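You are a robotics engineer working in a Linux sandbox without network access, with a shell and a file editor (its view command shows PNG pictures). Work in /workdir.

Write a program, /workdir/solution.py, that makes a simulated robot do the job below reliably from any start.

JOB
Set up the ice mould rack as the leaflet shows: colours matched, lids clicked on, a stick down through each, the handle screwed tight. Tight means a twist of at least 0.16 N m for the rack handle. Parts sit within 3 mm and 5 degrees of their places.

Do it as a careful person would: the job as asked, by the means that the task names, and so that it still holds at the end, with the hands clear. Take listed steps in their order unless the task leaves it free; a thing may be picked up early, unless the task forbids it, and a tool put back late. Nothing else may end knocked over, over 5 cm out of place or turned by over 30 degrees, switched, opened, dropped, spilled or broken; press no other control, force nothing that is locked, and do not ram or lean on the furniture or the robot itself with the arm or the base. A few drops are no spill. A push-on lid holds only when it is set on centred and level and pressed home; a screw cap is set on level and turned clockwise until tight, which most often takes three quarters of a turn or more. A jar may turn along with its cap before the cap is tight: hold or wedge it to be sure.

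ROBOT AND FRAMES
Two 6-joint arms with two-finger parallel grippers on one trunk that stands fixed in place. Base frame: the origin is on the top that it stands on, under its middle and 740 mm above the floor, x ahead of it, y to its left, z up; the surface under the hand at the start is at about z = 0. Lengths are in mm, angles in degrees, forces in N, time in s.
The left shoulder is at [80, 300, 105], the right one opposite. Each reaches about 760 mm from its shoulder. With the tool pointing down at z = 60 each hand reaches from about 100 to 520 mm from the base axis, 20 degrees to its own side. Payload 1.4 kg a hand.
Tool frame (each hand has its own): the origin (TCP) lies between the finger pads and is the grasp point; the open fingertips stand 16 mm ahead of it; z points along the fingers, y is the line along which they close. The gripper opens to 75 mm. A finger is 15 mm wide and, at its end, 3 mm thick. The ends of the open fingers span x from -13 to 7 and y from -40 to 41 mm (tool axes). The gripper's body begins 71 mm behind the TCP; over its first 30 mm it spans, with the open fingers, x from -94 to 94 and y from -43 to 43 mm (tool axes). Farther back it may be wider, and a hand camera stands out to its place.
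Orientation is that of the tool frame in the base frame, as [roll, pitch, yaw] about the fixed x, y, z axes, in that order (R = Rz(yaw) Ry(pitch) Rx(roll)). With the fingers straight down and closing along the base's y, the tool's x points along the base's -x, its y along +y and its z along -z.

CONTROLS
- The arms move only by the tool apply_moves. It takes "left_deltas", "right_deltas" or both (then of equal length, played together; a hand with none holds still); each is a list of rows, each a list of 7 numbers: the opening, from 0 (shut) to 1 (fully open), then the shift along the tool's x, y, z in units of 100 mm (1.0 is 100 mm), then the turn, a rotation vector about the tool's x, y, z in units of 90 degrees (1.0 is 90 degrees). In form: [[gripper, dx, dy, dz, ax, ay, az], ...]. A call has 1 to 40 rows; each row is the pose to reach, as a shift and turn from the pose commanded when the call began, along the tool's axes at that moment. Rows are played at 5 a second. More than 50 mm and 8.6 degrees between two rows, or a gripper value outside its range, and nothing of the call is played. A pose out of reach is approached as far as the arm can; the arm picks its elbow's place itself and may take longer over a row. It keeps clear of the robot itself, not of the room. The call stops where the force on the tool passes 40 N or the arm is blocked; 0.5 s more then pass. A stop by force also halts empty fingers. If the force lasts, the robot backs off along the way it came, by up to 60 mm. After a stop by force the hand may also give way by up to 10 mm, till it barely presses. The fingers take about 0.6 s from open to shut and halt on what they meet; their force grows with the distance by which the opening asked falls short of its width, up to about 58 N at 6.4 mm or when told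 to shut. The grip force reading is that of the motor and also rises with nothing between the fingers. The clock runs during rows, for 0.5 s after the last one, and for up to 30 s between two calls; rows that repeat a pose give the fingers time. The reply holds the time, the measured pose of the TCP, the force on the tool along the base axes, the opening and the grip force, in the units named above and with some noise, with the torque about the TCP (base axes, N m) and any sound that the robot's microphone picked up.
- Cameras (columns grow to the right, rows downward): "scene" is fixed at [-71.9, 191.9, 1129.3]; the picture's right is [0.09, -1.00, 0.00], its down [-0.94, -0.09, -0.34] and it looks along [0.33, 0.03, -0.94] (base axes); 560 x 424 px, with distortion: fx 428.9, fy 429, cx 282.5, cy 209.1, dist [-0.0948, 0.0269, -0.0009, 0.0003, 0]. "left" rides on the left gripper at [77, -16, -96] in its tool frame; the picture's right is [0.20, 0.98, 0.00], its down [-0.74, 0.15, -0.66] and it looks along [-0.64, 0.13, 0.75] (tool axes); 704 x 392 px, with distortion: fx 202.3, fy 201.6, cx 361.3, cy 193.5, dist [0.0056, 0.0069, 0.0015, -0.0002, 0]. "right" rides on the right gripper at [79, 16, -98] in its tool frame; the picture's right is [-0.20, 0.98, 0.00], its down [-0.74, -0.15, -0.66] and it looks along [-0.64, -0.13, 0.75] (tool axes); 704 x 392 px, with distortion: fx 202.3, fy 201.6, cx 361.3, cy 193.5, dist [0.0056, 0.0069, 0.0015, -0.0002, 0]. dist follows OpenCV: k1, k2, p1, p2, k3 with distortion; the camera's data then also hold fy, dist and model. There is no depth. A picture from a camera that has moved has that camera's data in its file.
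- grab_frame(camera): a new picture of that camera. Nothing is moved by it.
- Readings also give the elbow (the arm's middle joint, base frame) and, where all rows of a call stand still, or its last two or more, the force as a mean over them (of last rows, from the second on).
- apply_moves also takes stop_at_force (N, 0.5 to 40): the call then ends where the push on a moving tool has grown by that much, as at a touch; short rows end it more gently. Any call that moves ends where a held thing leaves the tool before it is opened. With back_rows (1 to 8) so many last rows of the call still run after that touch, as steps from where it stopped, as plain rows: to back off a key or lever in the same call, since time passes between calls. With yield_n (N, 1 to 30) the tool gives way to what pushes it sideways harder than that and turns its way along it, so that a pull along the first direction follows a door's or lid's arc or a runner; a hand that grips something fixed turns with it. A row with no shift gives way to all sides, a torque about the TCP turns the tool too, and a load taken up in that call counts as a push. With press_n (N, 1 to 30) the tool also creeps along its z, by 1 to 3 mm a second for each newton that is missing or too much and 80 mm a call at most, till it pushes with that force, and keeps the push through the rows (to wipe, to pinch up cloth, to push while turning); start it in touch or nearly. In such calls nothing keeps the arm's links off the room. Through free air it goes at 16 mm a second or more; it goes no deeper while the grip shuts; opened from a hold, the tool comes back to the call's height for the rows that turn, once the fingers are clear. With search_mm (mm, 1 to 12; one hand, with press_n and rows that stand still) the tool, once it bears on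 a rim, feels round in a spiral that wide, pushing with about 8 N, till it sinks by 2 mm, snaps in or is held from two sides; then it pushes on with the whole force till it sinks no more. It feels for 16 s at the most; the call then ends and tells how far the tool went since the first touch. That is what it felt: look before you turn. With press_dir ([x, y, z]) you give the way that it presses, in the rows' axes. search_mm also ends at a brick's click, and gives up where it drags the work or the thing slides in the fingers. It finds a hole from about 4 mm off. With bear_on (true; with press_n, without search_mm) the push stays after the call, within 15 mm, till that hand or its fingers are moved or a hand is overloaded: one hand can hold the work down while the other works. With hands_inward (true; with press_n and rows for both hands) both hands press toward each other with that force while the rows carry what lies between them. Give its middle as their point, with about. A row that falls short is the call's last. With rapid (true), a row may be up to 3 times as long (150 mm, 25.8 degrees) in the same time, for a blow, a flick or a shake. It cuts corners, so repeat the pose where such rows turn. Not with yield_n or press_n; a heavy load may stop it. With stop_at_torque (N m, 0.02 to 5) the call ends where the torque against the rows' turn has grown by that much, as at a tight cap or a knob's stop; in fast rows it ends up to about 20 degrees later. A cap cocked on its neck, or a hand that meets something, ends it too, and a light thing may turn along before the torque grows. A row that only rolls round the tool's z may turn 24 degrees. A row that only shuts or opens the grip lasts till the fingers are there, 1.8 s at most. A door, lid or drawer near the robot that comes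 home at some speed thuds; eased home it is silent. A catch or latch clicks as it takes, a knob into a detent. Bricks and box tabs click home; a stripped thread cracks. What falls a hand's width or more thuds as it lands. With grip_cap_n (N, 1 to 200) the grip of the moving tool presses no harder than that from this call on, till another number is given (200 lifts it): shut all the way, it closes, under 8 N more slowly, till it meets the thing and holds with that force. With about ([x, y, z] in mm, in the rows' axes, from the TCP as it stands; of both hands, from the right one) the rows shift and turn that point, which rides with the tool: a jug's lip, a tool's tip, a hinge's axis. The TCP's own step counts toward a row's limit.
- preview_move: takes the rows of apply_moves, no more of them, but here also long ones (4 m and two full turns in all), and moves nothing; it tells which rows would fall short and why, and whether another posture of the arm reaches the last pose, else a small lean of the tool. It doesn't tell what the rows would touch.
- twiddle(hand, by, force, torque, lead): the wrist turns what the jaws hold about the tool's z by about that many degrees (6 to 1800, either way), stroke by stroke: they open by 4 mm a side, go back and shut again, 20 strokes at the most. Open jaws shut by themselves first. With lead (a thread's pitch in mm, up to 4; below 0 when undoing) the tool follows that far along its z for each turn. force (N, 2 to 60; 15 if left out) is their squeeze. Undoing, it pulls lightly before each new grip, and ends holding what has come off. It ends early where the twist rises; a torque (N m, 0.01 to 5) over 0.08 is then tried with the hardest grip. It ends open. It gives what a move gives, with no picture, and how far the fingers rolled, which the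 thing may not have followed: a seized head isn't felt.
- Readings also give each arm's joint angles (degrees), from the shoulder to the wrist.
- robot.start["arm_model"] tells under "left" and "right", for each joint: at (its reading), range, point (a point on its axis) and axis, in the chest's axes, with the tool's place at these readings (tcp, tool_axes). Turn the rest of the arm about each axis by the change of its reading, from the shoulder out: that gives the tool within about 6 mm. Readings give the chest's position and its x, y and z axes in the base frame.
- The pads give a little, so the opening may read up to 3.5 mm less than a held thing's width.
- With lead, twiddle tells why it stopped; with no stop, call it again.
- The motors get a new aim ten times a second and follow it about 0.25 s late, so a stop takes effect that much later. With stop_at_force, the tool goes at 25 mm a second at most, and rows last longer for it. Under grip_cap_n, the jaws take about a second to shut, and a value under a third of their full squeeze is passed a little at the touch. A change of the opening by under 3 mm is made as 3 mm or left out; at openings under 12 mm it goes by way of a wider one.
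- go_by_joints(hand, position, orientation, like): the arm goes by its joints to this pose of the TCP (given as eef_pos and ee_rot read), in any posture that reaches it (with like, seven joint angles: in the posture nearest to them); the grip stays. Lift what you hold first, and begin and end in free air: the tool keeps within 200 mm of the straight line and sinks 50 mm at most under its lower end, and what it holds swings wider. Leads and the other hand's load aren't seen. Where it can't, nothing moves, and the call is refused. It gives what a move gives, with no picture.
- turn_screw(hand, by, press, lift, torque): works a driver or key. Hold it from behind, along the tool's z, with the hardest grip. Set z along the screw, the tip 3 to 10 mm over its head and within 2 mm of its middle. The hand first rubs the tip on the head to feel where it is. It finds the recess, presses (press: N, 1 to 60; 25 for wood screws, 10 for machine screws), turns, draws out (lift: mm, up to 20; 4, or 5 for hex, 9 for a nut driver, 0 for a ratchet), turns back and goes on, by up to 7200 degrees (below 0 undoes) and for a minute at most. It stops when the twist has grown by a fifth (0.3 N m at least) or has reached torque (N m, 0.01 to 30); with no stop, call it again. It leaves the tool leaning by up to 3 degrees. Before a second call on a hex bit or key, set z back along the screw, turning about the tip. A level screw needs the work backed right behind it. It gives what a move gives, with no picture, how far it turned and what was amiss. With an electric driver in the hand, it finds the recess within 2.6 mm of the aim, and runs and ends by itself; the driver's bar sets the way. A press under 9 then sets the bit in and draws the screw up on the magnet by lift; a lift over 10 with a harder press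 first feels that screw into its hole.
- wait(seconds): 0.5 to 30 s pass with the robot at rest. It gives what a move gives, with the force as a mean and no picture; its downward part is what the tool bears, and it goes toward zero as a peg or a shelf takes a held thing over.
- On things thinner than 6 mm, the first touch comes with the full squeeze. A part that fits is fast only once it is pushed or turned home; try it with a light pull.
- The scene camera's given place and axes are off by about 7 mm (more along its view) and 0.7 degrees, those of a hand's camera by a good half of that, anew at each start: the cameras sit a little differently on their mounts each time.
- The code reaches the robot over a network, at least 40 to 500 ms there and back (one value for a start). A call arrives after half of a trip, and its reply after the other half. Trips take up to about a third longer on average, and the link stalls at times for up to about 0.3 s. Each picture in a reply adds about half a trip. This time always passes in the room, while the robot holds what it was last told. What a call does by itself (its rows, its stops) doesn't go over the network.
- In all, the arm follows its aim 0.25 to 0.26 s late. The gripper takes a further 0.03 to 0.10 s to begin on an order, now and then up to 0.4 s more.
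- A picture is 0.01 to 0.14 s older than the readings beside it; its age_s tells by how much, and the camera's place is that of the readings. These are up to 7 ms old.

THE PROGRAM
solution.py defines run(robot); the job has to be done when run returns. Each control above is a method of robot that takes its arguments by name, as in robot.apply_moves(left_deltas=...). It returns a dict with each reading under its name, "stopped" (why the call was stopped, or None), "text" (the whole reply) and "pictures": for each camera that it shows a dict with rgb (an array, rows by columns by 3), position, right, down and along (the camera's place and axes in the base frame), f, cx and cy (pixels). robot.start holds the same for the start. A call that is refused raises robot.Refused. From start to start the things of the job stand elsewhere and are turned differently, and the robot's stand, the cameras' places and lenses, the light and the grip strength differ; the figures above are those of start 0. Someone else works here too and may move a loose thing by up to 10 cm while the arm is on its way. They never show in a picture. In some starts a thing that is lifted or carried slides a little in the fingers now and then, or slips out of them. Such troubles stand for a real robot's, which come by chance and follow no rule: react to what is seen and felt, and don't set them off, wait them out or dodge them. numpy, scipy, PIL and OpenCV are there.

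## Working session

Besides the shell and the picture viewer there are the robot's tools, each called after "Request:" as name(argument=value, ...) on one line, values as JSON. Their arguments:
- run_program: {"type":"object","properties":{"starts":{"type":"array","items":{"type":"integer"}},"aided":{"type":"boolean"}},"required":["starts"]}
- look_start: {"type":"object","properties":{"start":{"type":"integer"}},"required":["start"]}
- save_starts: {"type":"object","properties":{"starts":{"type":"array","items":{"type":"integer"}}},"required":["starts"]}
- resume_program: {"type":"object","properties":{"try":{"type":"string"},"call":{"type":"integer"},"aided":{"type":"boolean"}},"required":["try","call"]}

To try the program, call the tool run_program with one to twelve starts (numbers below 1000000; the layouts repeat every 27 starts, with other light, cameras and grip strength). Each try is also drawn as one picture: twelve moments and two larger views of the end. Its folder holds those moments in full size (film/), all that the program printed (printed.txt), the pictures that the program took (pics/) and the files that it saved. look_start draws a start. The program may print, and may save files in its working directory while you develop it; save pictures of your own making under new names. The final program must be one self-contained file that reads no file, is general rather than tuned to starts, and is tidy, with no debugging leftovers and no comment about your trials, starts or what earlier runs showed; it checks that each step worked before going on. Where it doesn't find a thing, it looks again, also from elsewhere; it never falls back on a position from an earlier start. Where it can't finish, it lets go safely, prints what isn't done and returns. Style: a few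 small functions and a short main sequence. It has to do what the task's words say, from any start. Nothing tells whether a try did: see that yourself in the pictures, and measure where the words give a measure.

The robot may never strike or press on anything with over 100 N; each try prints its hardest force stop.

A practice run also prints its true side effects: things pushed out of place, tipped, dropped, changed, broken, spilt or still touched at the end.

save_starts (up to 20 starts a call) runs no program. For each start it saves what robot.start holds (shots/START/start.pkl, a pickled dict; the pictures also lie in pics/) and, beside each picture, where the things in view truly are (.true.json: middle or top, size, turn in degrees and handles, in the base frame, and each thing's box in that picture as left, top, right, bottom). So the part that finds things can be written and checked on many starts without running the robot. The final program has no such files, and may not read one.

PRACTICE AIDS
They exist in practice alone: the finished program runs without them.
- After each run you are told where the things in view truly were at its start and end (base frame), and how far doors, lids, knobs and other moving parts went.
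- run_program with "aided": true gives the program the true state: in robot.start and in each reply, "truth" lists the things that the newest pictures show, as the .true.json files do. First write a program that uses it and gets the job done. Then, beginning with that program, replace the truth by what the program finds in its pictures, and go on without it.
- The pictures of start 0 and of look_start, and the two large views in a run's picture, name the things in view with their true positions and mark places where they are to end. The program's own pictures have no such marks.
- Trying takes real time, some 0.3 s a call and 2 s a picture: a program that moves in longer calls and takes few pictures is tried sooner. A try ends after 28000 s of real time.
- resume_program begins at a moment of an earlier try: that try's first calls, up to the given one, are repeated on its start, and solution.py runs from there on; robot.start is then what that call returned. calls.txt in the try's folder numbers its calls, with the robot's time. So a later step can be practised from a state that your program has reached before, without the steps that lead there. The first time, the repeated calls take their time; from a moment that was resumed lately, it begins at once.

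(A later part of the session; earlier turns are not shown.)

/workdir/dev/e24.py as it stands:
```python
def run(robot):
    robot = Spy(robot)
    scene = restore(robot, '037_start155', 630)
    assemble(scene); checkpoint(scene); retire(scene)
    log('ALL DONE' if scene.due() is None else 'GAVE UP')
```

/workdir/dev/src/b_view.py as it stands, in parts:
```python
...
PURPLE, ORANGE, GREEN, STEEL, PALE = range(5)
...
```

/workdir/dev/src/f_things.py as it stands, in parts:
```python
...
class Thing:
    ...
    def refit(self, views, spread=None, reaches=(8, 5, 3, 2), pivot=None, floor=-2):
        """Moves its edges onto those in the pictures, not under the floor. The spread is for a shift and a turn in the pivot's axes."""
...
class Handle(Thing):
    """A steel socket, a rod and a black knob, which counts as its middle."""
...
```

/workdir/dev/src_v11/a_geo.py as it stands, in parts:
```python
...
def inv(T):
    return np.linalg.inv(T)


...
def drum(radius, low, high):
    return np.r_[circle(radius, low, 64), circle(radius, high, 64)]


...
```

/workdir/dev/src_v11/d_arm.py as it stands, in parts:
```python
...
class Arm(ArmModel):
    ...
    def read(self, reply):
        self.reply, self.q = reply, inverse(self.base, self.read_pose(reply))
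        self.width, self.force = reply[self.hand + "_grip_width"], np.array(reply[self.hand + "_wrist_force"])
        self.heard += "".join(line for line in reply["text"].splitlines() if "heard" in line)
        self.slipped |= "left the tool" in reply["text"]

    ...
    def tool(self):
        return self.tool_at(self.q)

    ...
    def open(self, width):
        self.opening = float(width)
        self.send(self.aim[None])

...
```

```bash
cd /workdir/dev; cat src/k_scene.py src/m_ways.py
```

```text
# ---------------------------------------------------------------- the scene

JOB = {Mould: 6, Lid: 6, Stick: 6, Handle: 1}
SURE = 0.55
TIGHT = 0.42  # the twist as read, in N m, that leaves the handle well over its 0.16 N m in spite of the joints' friction
UNSEEN = [(shift(0, 0, 0), (900, 1200, 0, 0, 0, 126)), (shift(600, 0, 0), (110, 1200, 0, 0, 0, 400))]


class Scene:
    """What is known of the arms and of the things on the table."""

    def __init__(self, robot):
        self.arms = [Arm(robot, "left"), Arm(robot, "right")]
        self.workers = []  # the arms whose errors are known
        self.fixed, self.things = MAST + UNSEEN, []
        self.table = self.rack = self.holder = None
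        self.doubted = []  # the places of the parts that have been looked for again
        self.sweeps = self.drawn = 0  # how often all the table has been looked over again; how far the rack has been drawn aside
        self.daring = 0  # how much less room than usual a grasp may have

    def other(self, arm):
        return self.arms[arm is self.arms[0]]

    def nearest_arm(self, point):
        return min(self.workers, key=lambda arm: np.linalg.norm(point - arm.base))

    def loose(self, kinds=tuple(JOB)):
        return [thing for thing in self.things if isinstance(thing, kinds) and thing.hole is None]

    def seated(self, kind=Thing):
        return {thing.hole: thing for thing in self.things if isinstance(thing, kind) and thing.hole is not None}

    def due(self):
        """The kind of part that the leaflet asks for next, or None."""
        return next((kind for kind, count in JOB.items() if len(self.seated(kind)) < count), None)

    def free_holes(self, part):
        return [hole for hole in part.holes() if hole not in self.seated(type(part))]

    def solids(self, *without):
        return self.fixed + [solid for thing in self.things if thing not in without for solid in thing.solids()]

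    def obstacles(self, arm, *without):
        """What this arm has to keep clear of while the other one rests."""
        return Obstacles(self.solids(arm.held, *without) + self.other(arm).solids(), self.table)

    def park(self, arm):
        if abs(arm.q - arm.rest).max() > 3:
            arm.travel(arm.tool_at(arm.rest), self.obstacles(arm))

    def go(self, arm, T):
        self.park(self.other(arm))
        arm.travel(T, self.obstacles(arm))

    def look_at(self, arm, point, R, distance=85, part=None):
        if part is not None:
            part.others = Obstacles(self.solids(part))
        for T in viewpoints(arm, point, R, self.obstacles(arm), distance, part)[:9:2]:
            with suppress(NoWay):
                self.go(arm, T)
                return arm.look()
        raise NoWay("there is no place to look from")

    def views_from(self, arm, tools):
        """Pictures from those of these tool poses that can be reached."""
        views = []
        for T in tools:
            with suppress(Trouble):
                self.go(arm, T)
                views.append(arm.look())
        return views

    def look_round(self, arm, point):
        """Pictures of a point's surroundings from high above, with the hand turned three ways."""
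        if not arm.held:
            arm.shut(10)
        views = []
        for roll in (-80, 0, 80):
            with suppress(Trouble):
                views.append(self.look_at(arm, np.r_[point[:2], 40], leaning(heading(point - arm.base), 12, roll), 150))
        return views

    def contents(self, thing):
        """The parts that stand in the rack or in the holder."""
        if thing is self.holder:
            standing = [stick for stick in self.loose(Stick) if abs(apply(inv(thing.place), stick.middle) - (0, 0, stick.centre))[1:].max() < 6]
            return [stick for stick in standing if all(stick is not arm.held for arm in self.arms)]
        return [part for part in self.things if part.hole is not None and thing is self.rack]

    def move(self, thing, place):
        for part in self.contents(thing):
            part.place = place @ inv(thing.place) @ part.place
        thing.place = place

    def examine(self, thing, views, *options):
        """Fits a thing, with what stands in it, to these pictures, and tells how well it matches them."""
        riders, fitted = [part for part in self.contents(thing) if isinstance(part, thing.shown_by)], copy(thing)
        for one in (thing, *riders):
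            one.others = Obstacles(self.solids(one))
        fitted.others, fitted.riders = thing.others, [(part, inv(thing.place) @ part.place) for part in riders]
        fitted.refit(views, *options)
        self.move(thing, fitted.place)
        return fitted.likeness(views) or 0

    def update_parts(self, views, colours, near=None):
        """Replaces the loose parts of these colours by those that the pictures show, near one point or everywhere."""
        def within(point):
            return near is None or np.linalg.norm((point - near)[:2]) < 150
        former = [thing for thing in self.loose() if thing.colour in colours and within(thing.middle)]
        self.things = [thing for thing in self.things if thing not in former]
        racked = Obstacles(self.rack.solids())
        found = find_parts(views, colours, self.solids(), lambda spot: within(spot) and racked.distance(spot, 9) > 0)
        for part in former:
            for other in found:
                if type(other) is type(part) and np.linalg.norm(part.middle - other.middle) < 15:
                    other.looks, other.failures = part.looks, part.failures
            missed = part.score > SURE and all(np.linalg.norm(part.middle - other.middle) > 38 for other in found)
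            if missed and (near is None or np.linalg.norm(part.middle - near) > 38):
                part.score, part.checked = SURE, False
                found.append(part)
        self.things += found
        self.table.forget(Obstacles(MAST + [solid for thing in self.things if thing.score > SURE for solid in thing.solids()]))

    def update_holder(self, views):
        """Finds the holder, where it was or elsewhere, and the slots of the sticks that are left in it."""
        def fit(place, slots):
            self.holder.place = place
            for stick, slot in zip(sticks, slots):
                stick.place, stick.score, stick.checked = place @ shift(slot * X), 1.0, False
            return self.examine(self.holder, nearest_views(views, self.holder.middle, 4))
        sticks = self.contents(self.holder)
        former = self.holder.place, [apply(inv(self.holder.place), stick.middle)[0] for stick in sticks]
        old, new = fit(*former), fit(*search_holder(views, len(sticks)))
        log('holder', old, former[0][:2, 3], new, self.holder.place[:2, 3], heading(self.holder.place[:3, 0]), [int(stick.middle[1]) for stick in sticks])
        if old > new + 0.15:
            fit(*former)


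# ---------------------------------------------------------------- what to take next, and where to put it

STOP = 5.0  # the cost of setting a part down on its way


def pull(scene, part):
    """The shift that draws a lying handle out from under the rack's top plate; none for other parts."""
    if not isinstance(part, Handle) or part.tilt < 45:
        return np.zeros(3)
    shifts = np.outer(range(0, 120, 5), unit(part.place[:3, 2] * (1, 1, 0)))
    room = Obstacles(scene.rack.solids()).clearance(moved_balls(pose(p=shifts + 20 * Z) @ part.place, part.balls))
    return shifts[np.argmax(room > 4)] * (room[0] < -6)


def reach(scene, arm, part, place, rise, grasps=None):
    """For each grasp of a part at this place, its cost and its best tool pose."""
    moves = np.outer((0, 0.5, 1), rise * Z)
    if place is part.place and (out := pull(scene, part)).any():
        moves = np.r_[moves, moves + out]
    under = [mould for mould in scene.seated(Mould).values() if isinstance(part, Lid) and np.linalg.norm((mould.place - place)[:2, 3]) < 10]
    leeway = 1.5 if arm.held else scene.daring  # a part that is in the hand has to go somewhere
    return accesses(arm, grasps or part.grasps, place, moves, scene.obstacles(arm, part, *under), part.failures, leeway)


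def grasp_costs(scene, part, places):
    """The costs of each grasp by each arm for a part at each of these places."""
    return np.array([[reach(scene, arm, part, place, part.rises[0])[0] for arm in scene.workers] for place in places])


def homes(scene, part, holes):
    return [scene.rack.seat_for(part, hole, part.release) for hole in holes]


def home_costs(scene, part, holes):
    return np.array([[reach(scene, arm, part, place, part.rises[1], part.home_grasps)[0] for arm in scene.workers] for place in homes(scene, part, holes)])


def free_spots(scene, part, radius):
    spots = scene.table.spots(Obstacles(scene.solids(part) + [solid for arm in scene.arms for solid in arm.solids()[3:5]]), radius)
    return [spot for spot in spots if 190 < np.linalg.norm((spot - scene.nearest_arm(spot).base)[:2]) < 480]


def stops(scene, part):
    """Places on the table where a part can be set down for another grip, and the cost of getting it home from each."""
    places = [place for spot in free_spots(scene, part, 42)[:16] for place in part.rests(spot, heading(spot - scene.nearest_arm(spot).base))]
    around = Obstacles(scene.solids(part), scene.table)
    places = [place for place in places if around.apart(moved_balls(place, part.balls)) > 10
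              and scene.table.flat(apply(place, np.outer(np.linspace(-10, part.height + 10, 9), Z)))]
    if not places:
        return [], np.zeros((0, len(scene.workers), len(part.grasps))), np.zeros(0)
    costs = grasp_costs(scene, part, places)
    home = onward = home_costs(scene, part, scene.free_holes(part)).min(0)
    for _ in range(2):
        rest = STOP + (costs + onward).min((1, 2))
        onward = np.minimum(home, (costs + rest[:, None, None]).min(0))
    return places, costs, rest


def choose(scene, parts):
    """The part to take next, with the arm, the grasp and the hole for it. Holes that will be hard to get at later come first."""
    holes, kind = sorted({hole for part in parts for hole in scene.free_holes(part)}), type(parts[0])
    seats = [kind(scene.rack.seat_for(parts[0], hole, kind.seat)) for hole in holes]
    later = copy(scene)
    later.things = [thing for thing in scene.things if thing not in parts] + seats
    take, take_later = (np.array([grasp_costs(one, part, [part.place])[0] for part in parts]) for one in (scene, later))
    home, home_later = (np.array([home_costs(one, seat, [hole])[0] for seat, hole in zip(seats, holes)]) for one in (scene, later))
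    loss = np.minimum(home_later, home + 6).clip(0, 99) - home.clip(0, 99)
    unfit = np.array([[0 if hole in part.holes() else np.inf for hole in holes] for part in parts])[..., None, None]
    ways = []
    for n, m in zip(*linear_sum_assignment(np.minimum((take_later[:, None] + home + loss / 2 + unfit).min((2, 3)), 30))):
        total = take[n] + home[m] + unfit[n, m]
        arm, grasp = np.unravel_index(total.argmin(), total.shape)
        if np.isfinite(total.min()) and kind is scene.due():
            wait = take[n, arm, grasp] - take_later[n, arm, grasp] - loss[m, arm, grasp] - 0.2 * home[m, arm, grasp]
            ways.append((wait + 0.3 * take[n, arm, grasp] - 2 * parts[n].checked, n, arm, grasp, holes[m]))
    for n in np.argsort(take.min((1, 2))):
        if not ways:
            _, costs, rest = stops(scene, parts[n])
            total = take[n] + (costs + rest[:, None, None]).min(0, initial=np.inf)
            ways += [(0, n, *np.unravel_index(total.argmin(), total.shape), None)] * int(np.isfinite(total.min()))
    if not ways:
        return None
    _, n, arm, grasp, hole = min(ways)
    return parts[n], scene.workers[arm], parts[n].grasps[grasp], hole


def destination(scene, arm, wanted, home=True):
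    """Where the held part is to go: a hole, the wanted one if it can, or None for the table; and the tool's pose there."""
    part = arm.held
    holes = scene.free_holes(part) if home and type(part) is scene.due() and part.goes_home(arm.grip, arm.width) else []
    grasp = [Grasp(inv(arm.grip), part.grasps[0].turns, arm.width, arm.width + 16, arm.squeeze)]
    ways = [(*reach(scene, arm, part, place, part.rises[1], grasp), 3 * (hole != wanted), hole) for hole, place in zip(holes, homes(scene, part, holes))]
    if part.misses >= part.patience or not any(np.isfinite(way[0]) for way in ways):
        places, _, rest = stops(scene, part)
        ways += [(*reach(scene, arm, part, place, part.rises[0], grasp), min(more, 99) - 50, None) for place, more in zip(places, rest)]
    cost, tools, _, hole = min(ways, key=lambda way: way[0] + way[2], default=[np.inf] * 4)
    if not np.isfinite(cost):
        raise Trouble(f"the {part} cannot be put anywhere with this grip")
    return hole, tools[0]
```

```bash
cd /workdir/dev; cat src/d_arm.py src/e_plan.py src/x_dev.py 2>/dev/null; cat x_dev.py | head -120
```

```text
# ---------------------------------------------------------------- moving

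class Trouble(Exception):
    """A step has not worked."""


class NoWay(Trouble):
    """A move has not been begun."""


def steps(start, end, mm, degrees):
    """Joint angles from start (left out) to end, so close together that the tool moves by this much at most."""
    tools = forward(0, np.linspace(start, end, 9))
    shifts = np.linalg.norm(np.diff(tools[:, :3, 3], axis=0), axis=1)
    turns = np.degrees(np.linalg.norm(np.diff(tools[:, :3, :3], axis=0), axis=(1, 2))) / 2 ** 0.5
    return np.linspace(start, end, 2 + int(8 * max(shifts.max() / mm, turns.max() / degrees)))[1:]


def along(points, mm, degrees):
    return np.vstack([steps(start, end, mm, degrees) for start, end in zip(points, points[1:])])


class Arm(ArmModel):
    """One arm with its hand. Poses are true ones; joint angles are those that are read."""

    PLAY = np.array([0.2, 0.48, 0.4, 0.28, 0.28, 0.25])  # how far friction keeps each joint behind its aim
    STIFFNESS = np.radians([80, 80, 80, 10, 10, 10]) * 1000  # N mm for each degree that a joint is off its aim

    def __init__(self, robot, hand):
        self.robot, self.hand, self.side = robot, hand, 1 if hand == "left" else -1
        start = self.read_pose(robot.start)
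        super().__init__((60, 300 * self.side, 105), start, inv(start) @ camera_pose(robot.start["pictures"][hand]))
        self.heard, self.slipped = "", False
        self.read(robot.start)
        self.rest = self.joints_for(self.over(50 if hand == "left" else -25, 290, 230, 23))
        self.aim, self.trust, self.opening = self.q.copy(), np.ones(6), 75.0
        self.wood, self.casts = np.ones(1), []  # how warm the table has looked to its camera, and how the greys have
        self.held = self.grip = None  # the part in the fingers, and its pose in the tool's axes
        self.squeeze = 10

    def read_pose(self, reply):
        roll, pitch, yaw = reply[self.hand + "_ee_rot"]
        return pose(spin(Z, yaw) @ spin(Y, pitch) @ spin(X, roll), reply[self.hand + "_eef_pos"])

    def read(self, reply):
        self.reply, self.q = reply, inverse(self.base, self.read_pose(reply))
        self.width, self.force = reply[self.hand + "_grip_width"], np.array(reply[self.hand + "_wrist_force"])
        self.heard += "".join(line for line in reply["text"].splitlines() if "heard" in line)
        self.slipped |= "left the tool" in reply["text"]

    @property
    def tool(self):
        return self.tool_at(self.q)

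    @property
    def carried(self):
        return None if self.held is None else moved_balls(self.grip, self.held.balls)

    def look(self):
        if self.held:
            self.held.place = self.tool @ self.grip
        return View(self.robot.grab_frame(camera=self.hand)["pictures"][self.hand], self)

    def send(self, aims, **options):
        """Plays rows that take the joints' aims through these angles."""
        for some in np.split(aims, range(40, len(aims), 40)):
            rows = [[self.opening / 75, *gap(forward(0, self.aim), T) / np.repeat([100, 90], 3)] for T in forward(0, some)]
            try:
                self.read(self.robot.apply_moves(**{self.hand + "_deltas": np.array(rows).tolist()}, **options))
            except self.robot.Refused as refusal:
                raise NoWay(refusal) from None
            self.aim = some[-1].copy()
            if self.reply["stopped"] or "short by" in self.reply["text"]:
                self.aim, self.trust = self.q.copy(), np.zeros(6)
                raise Trouble(self.reply["stopped"] or "the arm fell short")

    def follow(self, path, free=True):
        """Takes the joints through these angles, with their aims leading by the play."""
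        lead, aims = np.clip(self.aim - self.q, -self.PLAY, self.PLAY), [self.aim]
        for last, q in zip([self.q, *path], path):
            lead = np.clip(lead + 8 * (q - last), -self.PLAY, self.PLAY)
            aims.append(q + lead)
        before = self.q
        self.send(along(aims, 40, 7.5))
        if free:
            settled = (abs(self.q - before) > 2) & (abs(lead) == self.PLAY)
            self.aim -= settled * (1 - 0.8 * self.trust) * (self.aim - self.q - lead)
            self.trust[settled] = 1

    def straight(self, T, free=True, mm=12):
        """Takes the tool along a straight line to T."""
        step = gap(self.tool, T)
        count = 1 + int(max(np.linalg.norm(step[:3]) / mm, np.linalg.norm(step[3:]) / 6))
        path = self.joints_for(np.array([nudged(self.tool, step * part) for part in np.linspace(0, 1, count + 1)[1:]]))
        if slack(path).min() < -1:
            raise NoWay("the way is out of reach")
        self.follow(path, free)

    def settle(self, T, point=(0, 0, 0), within=1.0):
        """Corrects the joints till this point of the tool is where T has it."""
        goal = self.joints_for(T)
        for attempt in range(6):
            if np.linalg.norm(apply(self.tool, point) - apply(T, point)) < within * (1 + attempt / 8) and abs(goal - self.q).max() < 0.6:
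                break
            beyond = np.where(abs(goal - self.q) > 0.1, goal + 0.8 * self.PLAY * np.sign(goal - self.q), self.q)
            self.send(along([self.aim, beyond, beyond, goal], 40, 7.5))
            self.aim += np.clip(0.5 * (self.q - goal), -0.2, 0.2)

    def haul(self, T, newtons=30):
        """Takes the tool to T against a resistance, by leading the aims with what the joints lag, up to this force."""
        for _ in range(25):
            way = (T - self.tool)[:3, 3]
            if np.linalg.norm(way) < 3 or np.linalg.norm(self.force) > newtons:
                break
            goal = self.joints_for(shift(min(8 / np.linalg.norm(way) - 1, 0) * way) @ T)
            self.send(along([self.aim, self.aim + 0.8 * (goal - self.q)], 12, 3))
            log('   hauled', gap(self.tool, T), self.force)

    def loaded(self, q, point, newtons, twist=0.0):
        """The aims with which this point of the tool bears down so hard at q, and twists clockwise with so many N m."""
        tools = self.tool_at(q + 0.01 * np.eye(7, 6))
        lifts = apply(tools, [point])[:, 0, 2]
        turns = np.radians([rotvec(T[:3, :3] @ tools[6, :3, :3].T)[2] for T in tools[:6]])
        return q - (newtons * (lifts[:6] - lifts[6]) + 1000 * twist * turns) / np.radians(0.01) / self.STIFFNESS

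    def push(self, point, newtons, twist=0.0):
        self.send(along([self.aim, self.loaded(self.q, point, newtons, twist)], 25, 5))

    def open(self, width):
        self.opening = float(width)
        self.send(self.aim[None])

    def shut(self, newtons):
        self.opening, self.squeeze = 0.0, newtons
        for _ in range(2):
            with suppress(Trouble):
                return self.send(np.tile(self.aim, (3, 1)), grip_cap_n=newtons)

    def balls(self, q, opening, carried=None):
        """The hand, the forearm and what is carried, as rows of balls for each set of joint angles."""
        joints, tool = self.links_at(q)
        finger = FINGER + (0, opening / 2, 0, 0)
        hand = [CAMERA * (1, -self.side, 1, 1), BODY, finger, finger * (1, -1, 1, 1)] + ([] if carried is None else [carried])
        links = np.stack([joints[n] + (joints[n + 1] - joints[n]) * part for n, part in ((2, 0.5), (2, 0), (1, 0.75), (1, 0.5), (1, 0.25), (1, 0))], -2)
        return np.concatenate([moved_balls(tool, np.vstack(hand)), np.insert(links, 3, 45, -1)], -2)

    def own_room(self, q, opening, carried=None):
        """How far the hand and what it carries keep from where the robot stops it short of the mast, the arm's own base and its upper arm."""
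        joints, tool = chain(self.base * Z, q)
        finger = GUARD[:3] + (0, opening / 2, 0, 0)
        hand = [finger, finger * (1, -1, 1, 1), GUARD[3:] * (1, self.side, 1, 1)] + ([] if carried is None else [carried + (0, 0, 0, 22)])
        balls = moved_balls(tool, np.vstack(hand))
        centres, (shoulder, elbow) = balls[..., :3], joints[:2, ..., None, :]
        part = np.clip(((centres - shoulder) * (elbow - shoulder)).sum(-1, keepdims=True) / UPPER ** 2, 0, 1)
        upper = np.linalg.norm(centres - shoulder - part * (elbow - shoulder), axis=-1) - 30 + 33 * part[..., 0]
        foot, post, mast = (np.linalg.norm(centres - np.clip(centres, middle - corner, middle + corner), axis=-1)
                            for middle, corner in np.array([(0 * Z, (21, 86, 54)), (0 * Z, 51 * Z), (self.base * (-1, -1, 0), 30 * Z)]))
        return (np.min([upper, foot, post - 25, mast - 50], 0) - balls[..., 3]).min(-1)

    def room(self, q, obstacles, opening, carried=None):
        return np.minimum(obstacles.clearance(self.balls(q, opening, carried)), self.own_room(q, opening, carried) - 5)

    def solids(self):
        """The arm at rest, as the other one has to mind it."""
        joints, tool = self.links_at(self.rest)
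        links = [link_solid(start, end, 48) for start, end in zip(joints, joints[1:])]
        base = [(shift(*self.base[:2], 0), solid) for solid in ((0, 0, 52, 52, 0, 70), (0, 0, 46, 46, 70, 150))]
        return links + base + [(tool, (85, 35, 25, 25, -200, -55)), (tool, (30, 40, 25, 5, -55, 18))]

    def over(self, azimuth, radius, z, tilt=0.0, roll=0.0, side=0.0):
        """A tool pose, told from the arm's own base."""
        return pose(leaning(azimuth, tilt, roll, side), (*self.base[:2], z) + spin(Z, azimuth) @ (radius * X))

    def waypoints(self, ends):
        """Postures that lift the hand from both ends of a way, and high ones between them."""
        lifted = [shift(T[:3, 3] + rise * Z - back * T[:3, 2]) @ pose(spin(spin(Z, q[0]) @ Y, -lean) @ T[:3, :3]) for q, T in zip(ends, self.tool_at(ends))
                  for rise, back in ((25, 0), (0, 35), (55, 0), (20, 60), (90, 0), (130, 0)) for lean in (0, 12, 24)]
        high = [np.r_[q[0], self.joints_for(self.over(0, radius, 235, tilt))[1:5], q[5]]
                for q in np.linspace(*ends, 4) for radius, tilt in ((210, 18), (290, 24), (420, 42))]
        return np.vstack([self.joints_for(np.array(lifted)), high])

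    def route(self, goal, obstacles, wary):
        """Joint angles to pass on a way to the goal, or None. Where wary, the way keeps well clear of the obstacles; else more ways are tried."""
        carried, opening = self.carried, max(self.width, self.opening)
        ends = np.array([self.q, goal])
        rooms, places = self.room(ends, obstacles, opening, carried), forward(0, ends)[:, :3, 3]

        def clear(q):
            away = np.linalg.norm(forward(0, q)[:, None, :3, 3] - places, axis=-1)
            needed = (np.minimum(rooms, 6) - 1.5 + (0.08 if wary else 0.04) * away).min(1)
            return self.room(q, obstacles, opening, carried) >= np.minimum(needed, 14 if wary else 8)
        nodes = self.waypoints(ends)
        if not wary:
            nodes = np.r_[nodes, nodes + DICE.normal(0, 8, nodes.shape), nodes + DICE.normal(0, 20, nodes.shape)]
        nodes = np.r_[ends, nodes[(slack(nodes) > 1.5) & clear(nodes)]]
        lengths = np.linalg.norm((nodes[:, None] - nodes) * (1, 1, 1, 0.7, 0.7, 0.4), axis=-1) + 3
        proven = np.zeros(lengths.shape, bool)
        for _ in range(700):
            ahead, path = dijkstra(lengths, indices=1, return_predecessors=True)[1], [0]
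            while path[-1] > 1 or len(path) == 1:
                path.append(ahead[path[-1]])
            if path[-1] != 1:
                return None
            for a, b in zip(path, path[1:]):
                q = steps(nodes[a], nodes[b], 14, 6)
                proven[a, b] = proven[a, b] or all(clear(q[n::3]).all() for n in range(min(3, len(q))))
                if not proven[a, b]:
                    lengths[a, b] = lengths[b, a] = np.inf
                    break
            else:
                return list(nodes[path[1:]])
        return None

    def travel(self, T, obstacles):
        """Takes the tool to T through free air."""
        goal = self.joints_for(T)
        points = slack(goal) > 0 and (self.route(goal, obstacles, True) or self.route(goal, obstacles, False))
        if not points:
            raise NoWay("there is no clear way")
        path = np.vstack([np.r_[steps(start, end, 30, 6.5), [end]] for start, end in zip([self.q, *points], points)])
        self.follow(path)
        if abs(self.q - goal).max() > 1.5:
            self.send(np.tile(self.aim, (3, 1)))
        if abs(gap(self.tool, T) / np.repeat([20, 5], 3)).max() > 1:
            raise Trouble("the arm did not get there")


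# ---------------------------------------------------------------- choosing grips

class Grasp:
    """A way to hold a part: the tool's pose in the part's axes, which may be turned about the part's upright."""

    def __init__(self, tool, turns, width, opening, squeeze, cost=0.0):
        self.turns, self.width, self.opening, self.squeeze, self.cost = turns, width, opening, squeeze, cost
        self.tools = pose(spin(Z, np.array(turns))) @ tool


def pinch(height, depth, lean, turn=0):
    """A tool pose that has this point of a part's upright so deep between the fingers, which lean about their closing line."""
    return pose(spin(Z, turn) @ spin(Y, lean) @ DOWN, height * Z) @ up(-depth)


def lean_of(grip):
    return np.degrees(np.arctan2(grip[0, 2], -grip[2, 2]))


ANY_WAY, EITHER_WAY = np.arange(0, 360, 11.25), (0, 180)
NO_GRASP = Grasp(np.eye(4), [0], 0, 0, 0, np.inf)


def accesses(arm, grasps, place, moves, obstacles, failures=(), leeway=0):
    """For each grasp of a part at this place: the cost of its best tool pose that can also make these shifts, and that pose."""
    which = np.concatenate([[n] * len(grasp.tools) for n, grasp in enumerate(grasps)])
    tools = place @ np.concatenate([grasp.tools for grasp in grasps])
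    q = arm.joints_for(pose(p=moves)[:, None] @ tools)
    spare, room = np.minimum(slack(q), q[..., 2] - (0 if leeway else 38)).min(0) + min(leeway, 1.5), np.full(len(tools), -1.0)
    for opening in {grasp.opening for grasp in grasps}:
        some = (spare > 2) & np.array([grasps[n].opening == opening for n in which])
        if some.any():
            room[some] = arm.room(q[:, some], obstacles, opening).min(0) + leeway
    q = q[0]
    cost = 4 * ramp(room, 12, 1.5) ** 2 + 2 * ramp(spare, 8, 2) + ramp(q[:, 2], 60, 30) + abs(q[:, 4:]).sum(1) / 200
    cost[room < 1.5] = np.inf
    unlike = np.linalg.norm((tools[:, None] - np.reshape(failures, (-1, 4, 4)))[..., :3, :] * (1, 1, 1, 0.02), axis=(2, 3))
    cost += np.where((unlike < 0.3).sum(1) < 2, 2 * (unlike < 0.6).sum(1), np.inf)
    best = [np.flatnonzero(which == n)[cost[which == n].argmin()] for n in range(len(grasps))]
    return cost[best] + [grasp.cost / 2 for grasp in grasps], tools[best]


def viewpoints(arm, point, R, obstacles, distance, part=None):
    """Free tool poses, the best first, that are turned about like R and have a point well in the camera's view, and a part there unhidden."""
    azimuth = heading(point - arm.base)
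    roll = np.clip(wrap(heading(R[:, 1]) - azimuth - 90), -105, 105)
    turns = np.array([spin(spin(Z, azimuth) @ Y, -lean) @ R for lean in (0, 10, 20)]
                     + [leaning(azimuth, tilt, one) for one in (roll, roll / 2, 0, 80, -80) for tilt in (0, 10, 20, 30, 40, 50)])
    tools = np.concatenate([pose(turns, point - turns @ (0.15 * ahead, 0, ahead)) for ahead in (distance, 0.75 * distance, 1.5 * distance)])
    q = arm.joints_for(tools)
    room = arm.room(q, obstacles, max(arm.opening, arm.width), arm.carried)
    cost = 8 * ramp(room, 16, 0) + 3 * ramp(tools[:, 2, 3], 100, 60) + 8 * (slack(q) < 3) + np.add.outer(range(3), np.arange(len(turns)) / 20).ravel()
    tools, cost = tools[cost < 8], cost[cost < 8]
    if part is not None:
        corners = apply(part.place, part.pieces[0][::5])
        cost += [6 * part.others.hide(corners, eye).mean() for eye in (tools @ arm.mount())[:, :3, 3]]
    return tools[np.argsort(cost)]


# ---- development hooks
import pickle, time, os, traceback, io
OUT = open('out.txt', 'w')
np.set_printoptions(precision=1, suppress=True, linewidth=220)
VIEWS = []; TRUTH = [None]
CALLS = [0]; T0 = time.time(); CLOCK = [0]
def log(*a): print(f'[{CALLS[0]} {CLOCK[0]:.0f} {time.process_time():.0f}]', *[f'{x:.2f}' if isinstance(x, (float, np.floating)) else x for x in a], file=OUT, flush=True)
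class Spy:
    def __init__(s, robot): s.robot = robot; s.start = robot.start; s.Refused = robot.Refused
    def __getattr__(s, name):
        f = getattr(s.robot, name)
        def call(**kw):
            o = f(**kw); CALLS[0] += 1; CLOCK[0] = o.get('clock', CLOCK[0])
            if 'truth' in o: TRUTH[0] = o['truth']
            extra = [l for l in o['text'].split('\n') if l and not l.startswith(('left_', 'right_', 'clock', 'chest')) and 'joints allow' not in l and 'stops so far' not in l]
            if name != 'grab_frame' and (extra or o.get('stopped')): log('   >>', name, o.get('stopped'), ' | '.join(extra)[:400])
            return o
        return call
_look = Arm.look
def look(self):
    v = _look(self); v.call = CALLS[0]
    e = dict(hand=self.hand, call=CALLS[0], q=v.q, width=v.width, focal=v.focal, centre=v.centre, dist=v.dist, errors=self.errors.copy(),
             held=None if self.held is None else (type(self.held).__name__, self.held.colour, self.grip.copy()))
    with open('views.pkl', 'ab') as f: pickle.dump(e, f)
    return v
Arm.look = look
CLASSES = dict(Arm=Arm, Scene=Scene, Table=Table, Mould=Mould, Lid=Lid, Stick=Stick, Handle=Handle, Rack=Rack, Holder=Holder, Obstacles=Obstacles)
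class Saver(pickle.Pickler):
    def persistent_id(s, o):
        if isinstance(o, Spy): return 'robot'
        if isinstance(o, type) and o.__name__ in CLASSES: return o.__name__
def truths(point, within=30):
    T = TRUTH[0]
    if T is None: return ''
    T = T['things'] if isinstance(T, dict) else T
    return ' | '.join(f"{t['name'].split()[-1]} {t['centre']} y{t.get('yaw')} t{t.get('tilt')}" for t in T if 'centre' in t and np.hypot(*(np.array(t['centre'][:2]) - point[:2])) < within).replace('.0', '')
def checkpoint(scene):
    if scene.table is None: return
    for t in scene.things: t.others = None
    tb = scene.table; keep = tb.points, tb.field, [a.reply for a in scene.arms], [a.wood for a in scene.arms]; tb.points = tb.field = None
    for a in scene.arms: a.reply = None; a.wood = a.wood[-2000:]
    with open(f'cp{CALLS[0]}.pkl', 'wb') as f: Saver(f, 2).dump(scene)
    tb.points, tb.field = keep[:2]
    for a, r, w in zip(scene.arms, *keep[2:]): a.reply = r; a.wood = w
def restore(robot, run, call):
    class Loader(pickle.Unpickler):
        def persistent_load(s, k): return robot if k == 'robot' else CLASSES[k]
    scene = Loader(open(f'/workdir/runs/{run}/cp{call}.pkl', 'rb')).load(); tb = scene.table
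    tb.points = tb.CORNER + tb.CELL * grid(*map(range, (*tb.SIZE, tb.LEVELS))); tb.forget(Obstacles(MAST)); CALLS[0] = call
    [scene.__dict__.setdefault(k, 0) for k in ('sweeps', 'drawn', 'daring')]
    for t in scene.things: t.__dict__.setdefault('looks', 0); t.__dict__.setdefault('misses', 0)
    for a in scene.arms: a.__dict__.setdefault('squeeze', 20); a.__dict__.setdefault('slipped', False); a.__dict__.setdefault('casts', [])
    recal = pickle.load(open('/workdir/dev/recal.pkl', 'rb'))
    if run in recal:
        for a in scene.arms: a.errors = recal[run][a.hand].copy()
    if robot:
        for a in scene.arms: a.read(robot.start)
    return scene
def brief(scene):
    for a in scene.workers: log(a.hand, a.errors)
    log('rack', scene.rack.place[:2, 3], heading(scene.rack.place[:3, 0]), 'holder', scene.holder.place[:2, 3], heading(scene.holder.place[:3, 0]))
    log(' | '.join(f'{p} {p.middle.round().astype(int)} t{p.tilt:.0f} {p.score:.2f}' for p in scene.loose((Mould, Lid, Handle))))
def trouble_text():
    import sys
    e = sys.exc_info()[1]
    return str(e) if isinstance(e, Trouble) else 'CRASH ' + traceback.format_exc()
```

```bash
cd /workdir/dev; grep -n "def put_handle" -A16 src_v11/n_job.py; for d in ../runs/037_start* ../runs/038*; do echo $d; grep -E "on stud|landed|fitted|ALL DONE|GAVE UP" $d/out.txt | cut -c1-110 | head -12; done; cat t120.py
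```

```text
362:def put_handle(scene, arm, tool):
363-    """Feels the rack's height with the handle's socket, sets that on the stud, and screws it tight."""
364-    feed(arm, shift(22 * scene.rack.place[:3, 1]) @ tool, Rack.centre, Rack.centre - 10)
365-    landed(arm, Rack.centre)
366-    arm.straight(up(22) @ arm.tool)
367-    tool = aim_at(scene, arm, 6, tool)
368-    feed(arm, tool, Rack.stud_top, Handle.seat + 1)
369-    log('on stud', foot_height(arm), truths(scene.rack.middle))
370-    if abs(foot_height(arm) + GIVE - Handle.release) > 2.8:
371-        return False
372-    arm.held.tight = tighten(arm, up(foot_height(arm) - Handle.release) @ tool)
373-    return True
374-
375-
376-def confirm(scene, arm, part):
377-    """Makes sure by sight that a part is where it has been put in the rack."""
378-    def shown(views):
../runs/037_start144
[649 942 71] fitted -26.20 [ 1.6 -0.1  3.6] [48.  -0.9 97.8]
[661 962 71] landed 43.36 3.14 [-0.7 -1.2  7.2]
[670 970 72] on stud 61.84 
[681 986 72] landed 45.31 1.19 [-0.2 -0.1  4.8]
[690 994 72] on stud 54.52 
[861 1229 73] ALL DONE
../runs/037_start145
[686 977 64] fitted -26.26 [4.  0.3 2.5] [50.5 -0.1 96.7]
[699 999 65] landed 43.79 2.71 [-0.7  0.5  6. ]
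[709 1008 65] on stud 54.88 
[885 1249 66] ALL DONE
../runs/037_start146
[588 975 66] landed 96.50 -5.50 [-0.3  3.6  3.9]
[825 1390 95] GAVE UP
../runs/037_start147
[699 1145 83] fitted -22.38 [ 4.8 -1.1 -3.6] [44.8 -1.  93.5]
[710 1164 83] landed 47.81 -1.31 [-0.3 -0.4  8.3]
[720 1174 84] on stud 55.53 
[884 1422 85] ALL DONE
../runs/037_start148
[520 812 57] landed 96.21 -5.21 [3.  4.5 4. ]
[609 937 60] landed 93.52 -2.52 [-0.5  1.2  5.3]
[621 951 60] landed 91.68 -0.68 [-0.9  0.3  5.1]
[636 968 60] landed 91.06 -0.06 [0.  0.5 4.3]
[648 982 61] landed 90.69 0.31 [-0.2 -0.3  7.1]
[752 1140 74] fitted -26.18 [1.  0.4 1.8] [47.3  0.9 96. ]
[765 1162 74] landed 43.63 2.87 [ 0.3 -0.7  6. ]
[775 1173 74] on stud 62.03 
[786 1190 75] landed 45.44 1.06 [-0.1 -0.3  5.9]
[795 1199 75] on stud 62.53 
[815 1224 76] fitted -34.96 [ 3.3  0.5 -3.5] [63.4  0.7 82.5]
[824 1240 77] landed 45.84 0.66 [0.3 0.2 3.9]
../runs/037_start149
[1017 1622 126] GAVE UP
../runs/037_start150
[592 983 67] landed 93.03 -2.03 [ 0.6 -0.1  5.5]
[699 1154 77] fitted -27.56 [0.7 0.3 3.9] [49.3 -0.2 97. ]
[711 1177 78] landed 43.54 2.96 [-2.5  0.6  6.2]
[719 1185 78] on stud 61.60 
[731 1204 78] landed 45.86 0.64 [ 1.1 -0.4  4.5]
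[739 1213 79] on stud 71.28 
[759 1238 80] fitted -34.44 [ 3.7 -0.5 -2.9] [63.1 -0.7 83.7]
[770 1258 80] landed 46.91 -0.41 [-1.1 -0.4  4.1]
[781 1270 80] on stud 54.35 
[963 1549 82] ALL DONE
../runs/037_start151
[560 820 67] landed 93.80 -2.80 [ 1.3 -1.5  3.7]
[573 833 68] landed 87.50 3.50 [ 0.5 -0.3  1.3]
[743 1012 73] GAVE UP
../runs/037_start152
[643 1010 106] GAVE UP
../runs/037_start153
[660 985 65] fitted -22.50 [ 1.5  0.6 -0.9] [41.7  0.  96.1]
[671 1000 65] landed 44.32 2.18 [-1.6  0.1  5.1]
[682 1011 65] on stud 55.08 
[857 1258 66] ALL DONE
../runs/037_start154
[444 697 61] GAVE UP
../runs/037_start155
[590 936 57] landed 91.17 -0.17 [-0.4 -1.   6.2]
[656 1026 65] fitted -20.69 [-0.7  0.3  4.8] [ 36.4   0.6 103.1]
[669 1047 65] landed 47.26 -0.76 [1.3 2.4 6.7]
[680 1058 66] on stud 49.54 
[694 1075 66] landed 41.53 4.97 [-0.2  0.2  7.2]
[705 1087 66] on stud 49.81 
[725 1111 67] fitted -27.56 [ 4.8 -0.6 -5.6] [53.4 -0.9 87.5]
[734 1127 68] landed 47.94 -1.44 [-0.2 -0.2  7.9]
[744 1137 68] on stud 50.92 
[756 1155 68] landed 45.96 0.54 [0.4 0.3 5.5]
[772 1173 69] on stud 47.24 
[787 1197 69] landed 65.10 -18.60 [ 3.4 -1.5  9.4]
../runs/038_start155
[654 1024 3] fitted -26.79 [0.1 0.1 5.8] [47.4 -0.3 99.5]
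[666 1043 3] landed 42.88 [-2.   0.1  9.5]
[675 1053 3] on stud 64.73 
[687 1071 4] landed 44.19 [ 0.1 -0.5  3.8]
[694 1078 4] on stud 63.89 
[714 1103 6] fitted -22.10 [ 5.8 -0.8 -4.4] [45.3 -1.  92.8]
[724 1118 6] landed 48.51 [-1.4  0.1  8.6]
[733 1128 6] on stud 64.15 
[745 1146 7] landed 48.04 [-1.1  0.5  7.6]
[752 1153 7] on stud 63.97 
[764 1171 8] landed 47.67 [-0.8  0.   8.8]
[772 1180 8] on stud 64.26 
from h import *
D=[]
for run in sorted(glob.glob('/workdir/runs/03[578]_*')):
    run=os.path.basename(run)
    cs=calls_of(run,'fitted')
    if not cs or run=='037_start155': continue
    E=entries(run); es=[e for e in E if e['held'] and e['held'][0]=='Handle']
    L=[(int(l[1:].split()[0]),float(l.split('landed')[1].split()[0])) for l in open(f'/workdir/runs/{run}/out.txt') if 'landed' in l]
    sc=scene_at(run,cs[0])
    for c,z in L:
        k=max([i for i,e in enumerate(es) if e['call']<c]+[-1])
        if k>=2 and es[k-2]['call'] in cs and 38<z<52: D.append((run,z,[view_of(sc,es[i]) for i in (k-2,k-1,k)],es[k-1]['held'][2],es[k]['held'][2]))
print(len(D))
for r in (15.1,14.9):
  for slip in ([1,.7,.4,1,1,1],[1.5,.7,1,1,1.5,1],[3,.7,3,1,2,1]):
    class H(Handle): pieces=[drum(r,95,116)]+Handle.pieces[1:]
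    R=[];A=[]
    for run,z,vs,g0,g in D:
        o=[]; g2=g0
        for n,v in enumerate(vs):
            h=H(v.tool@g2,STEEL); h.refit([v],*(([4,1,6,1,3,1],(5,3,2,2)) if n==0 else (slip,(8,5,3,2))),v.tool); g2=inv(v.tool)@h.place
            o.append(z+vs[2].tool[2,:3]@(g2-g)[:3,3]); A.append(h.agreement(v))
        R.append(o)
    R=np.array(R); print(r,slip,R.mean(0),R.std(0),np.mean(A).round(3),np.sort(R[:,2]).round(1))
```

```bash
cd /workdir/dev; time python3 t120.py; cat r.sh b.sh; ls ../runs/037_start150/cp*.pkl | tail -8; ls ../runs/037_start148/cp*.pkl | tail -8;  ls ../runs/037_start144/cp*.pkl | tail -8
```

```text
23
15.1 [1, 0.7, 0.4, 1, 1, 1] [44.59 44.56 44.64] [2.72 2.67 2.63] 0.871 [42.7 43.  43.1 43.1 43.2 43.4 43.5 43.7 43.8 43.9 43.9 43.9 44.1 44.2 44.2 44.3 44.4 44.4 44.7 44.8 44.8 52.3 53.6]
15.1 [1.5, 0.7, 1, 1, 1.5, 1] [44.59 44.52 44.68] [2.72 2.58 2.49] 0.872 [42.8 43.  43.  43.1 43.3 43.4 43.6 43.6 43.8 44.  44.  44.1 44.1 44.2 44.3 44.5 44.5 44.6 44.7 45.  45.1 51.8 53.2]
15.1 [3, 0.7, 3, 1, 2, 1] [44.59 43.74 43.76] [2.72 0.68 1.27] 0.875 [39.5 42.2 42.9 43.  43.1 43.1 43.1 43.4 43.7 43.7 44.  44.  44.  44.1 44.2 44.2 44.4 44.4 44.6 44.6 44.6 45.3 46.5]
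14.9 [1, 0.7, 0.4, 1, 1, 1] [44.53 44.5  44.59] [2.03 1.97 1.94] 0.871 [43.  43.2 43.3 43.3 43.3 43.7 43.7 43.9 44.1 44.1 44.2 44.2 44.2 44.3 44.5 44.5 44.6 44.7 44.9 44.9 45.  47.5 52.6]
14.9 [1.5, 0.7, 1, 1, 1.5, 1] [44.53 44.41 44.57] [2.03 1.81 1.74] 0.875 [43.1 43.2 43.3 43.3 43.6 43.7 43.8 43.9 44.1 44.1 44.1 44.3 44.3 44.4 44.4 44.6 44.7 44.8 44.8 45.3 45.3 45.7 52.1]
14.9 [3, 0.7, 3, 1, 2, 1] [44.53 43.92 43.94] [2.03 0.62 1.36] 0.878 [39.1 42.6 43.2 43.2 43.3 43.4 43.4 43.6 43.7 43.8 44.  44.1 44.1 44.2 44.4 44.5 44.6 44.6 44.6 44.7 44.9 45.5 46.9]
#!/bin/bash
# r.sh run call: build for resuming
cat > /workdir/dev/e24.py <<X
def run(robot):
    robot = Spy(robot)
    scene = restore(robot, '$1', $2)
    assemble(scene); checkpoint(scene); retire(scene)
    log('ALL DONE' if scene.due() is None else 'GAVE UP')
X
cd /workdir/dev; ./b.sh e24
#!/bin/bash
cd /workdir; cat dev/src/[a-w]_*.py dev/x_dev.py dev/$1.py > solution.py; python3 -m py_compile solution.py
../runs/037_start150/cp657.pkl
../runs/037_start150/cp673.pkl
../runs/037_start150/cp675.pkl
../runs/037_start150/cp721.pkl
../runs/037_start150/cp741.pkl
../runs/037_start150/cp79.pkl
../runs/037_start150/cp82.pkl
../runs/037_start150/cp962.pkl
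../runs/037_start148/cp707.pkl
../runs/037_start148/cp709.pkl
../runs/037_start148/cp726.pkl
../runs/037_start148/cp728.pkl
../runs/037_start148/cp777.pkl
../runs/037_start148/cp78.pkl
../runs/037_start148/cp797.pkl
../runs/037_start148/cp81.pkl
../runs/037_start144/cp606.pkl
../runs/037_start144/cp608.pkl
../runs/037_start144/cp623.pkl
../runs/037_start144/cp625.pkl
../runs/037_start144/cp672.pkl
../runs/037_start144/cp78.pkl
../runs/037_start144/cp81.pkl
../runs/037_start144/cp860.pkl
real	0m7.062s
user	0m7.140s
sys	0m0.128s
```

```bash
cd /workdir/dev; cat > t121.py <<'E'
exec(open('t120.py').read().split("for r in")[0])
class H(Handle): pieces=[drum(15.0,95,116)]+Handle.pieces[1:]
for run,z,vs,g0,g in D:
    o=[]; g2=g0; gs=[]
    for n,v in enumerate(vs):
        h=H(v.tool@g2,STEEL); h.refit([v],*(([3,.7,3,1,2,1],(5,3,2,2)) if n==0 else ([3,.7,3,1,2,1],(8,5,3,2))),v.tool); g2=inv(v.tool)@h.place
        o.append(z+vs[2].tool[2,:3]@(g2-g)[:3,3]); gs.append(g2[:3,3])
    print(run,np.round(o,1),np.round(gs[1]-gs[0],1),np.round(gs[2]-gs[1],1))
E
python3 t121.py
```

```text
23
035_start119 [44.4 44.9 45.4] [-0.1 -0.2 -0.6] [ 0.   0.3 -0.6]
035_start119 [44.3 44.  46.7] [-0.   0.2  0.3] [ 0.2 -0.1 -3.2]
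035_start126 [43.  43.2 43.5] [-0.2  0.  -0.1] [ 0.3  0.1 -0.6]
035_start129 [43.7 43.7 44.3] [-0.1  0.   0. ] [ 0.5  0.3 -0.9]
035_start131 [47.6 43.5 43.5] [-0.6  0.4  4.8] [ 0.3  0.1 -0.1]
035_start133 [44. 44. 44.] [-0.1 -0.2  0. ] [0.  0.4 0. ]
035_start137 [44.  43.9 44.3] [-0.2  0.6  0.1] [ 0.   0.  -0.4]
035_start139 [43.8 42.6 43. ] [-0.3  0.2  1.4] [-0.   0.2 -0.4]
035_start141 [43.5 43.1 43.1] [-0.  -0.2  0.5] [ 0.1  0.3 -0.1]
035_start141 [44.3 43.9 44.1] [-0.   0.2  0.5] [ 0.1  0.3 -0.2]
035_start141 [44.9 43.4 43.3] [-0.1  0.1  1.7] [0.2 0.4 0.1]
035_start142 [43.6 43.3 43.8] [-0.3  0.3  0.5] [ 0.9  0.4 -0.9]
037_start144 [43.3 43.5 43.8] [ 0.1 -0.  -0.3] [ 0.   0.  -0.4]
037_start145 [43.2 43.2 43.2] [-0.  -0.1  0.1] [ 0.1  0.4 -0.1]
037_start147 [51.5 42.5 42.4] [-1.3  1.1 10.2] [-0.   0.4  0.2]
037_start148 [43.8 44.  44.5] [-0.1 -0.  -0.2] [ 0.2  0.1 -0.7]
037_start148 [44.7 44.5 44.6] [-0.1 -0.1  0.4] [ 0.3  0.4 -0.4]
037_start150 [44.2 44.2 44.5] [-0.  -0.2 -0. ] [ 0.1  0.  -0.4]
037_start150 [45.  44.9 39.5] [-0.  -0.1  0.2] [-0.7  1.2  7. ]
037_start153 [42.6 44.  43.2] [ 0.3 -0.4 -1.6] [-0.2  0.5  0.9]
038_start155 [44.2 44.9 44.8] [ 0.1 -0.1 -0.9] [-0.2 -0.   0.3]
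038_start155 [43.9 43.8 44. ] [-0.   0.   0.2] [ 0.  -0.  -0.3]
038_start155 [44.5 44.2 44.7] [ 0.1 -0.1  0.2] [ 0.1 -0.1 -0.6]
```

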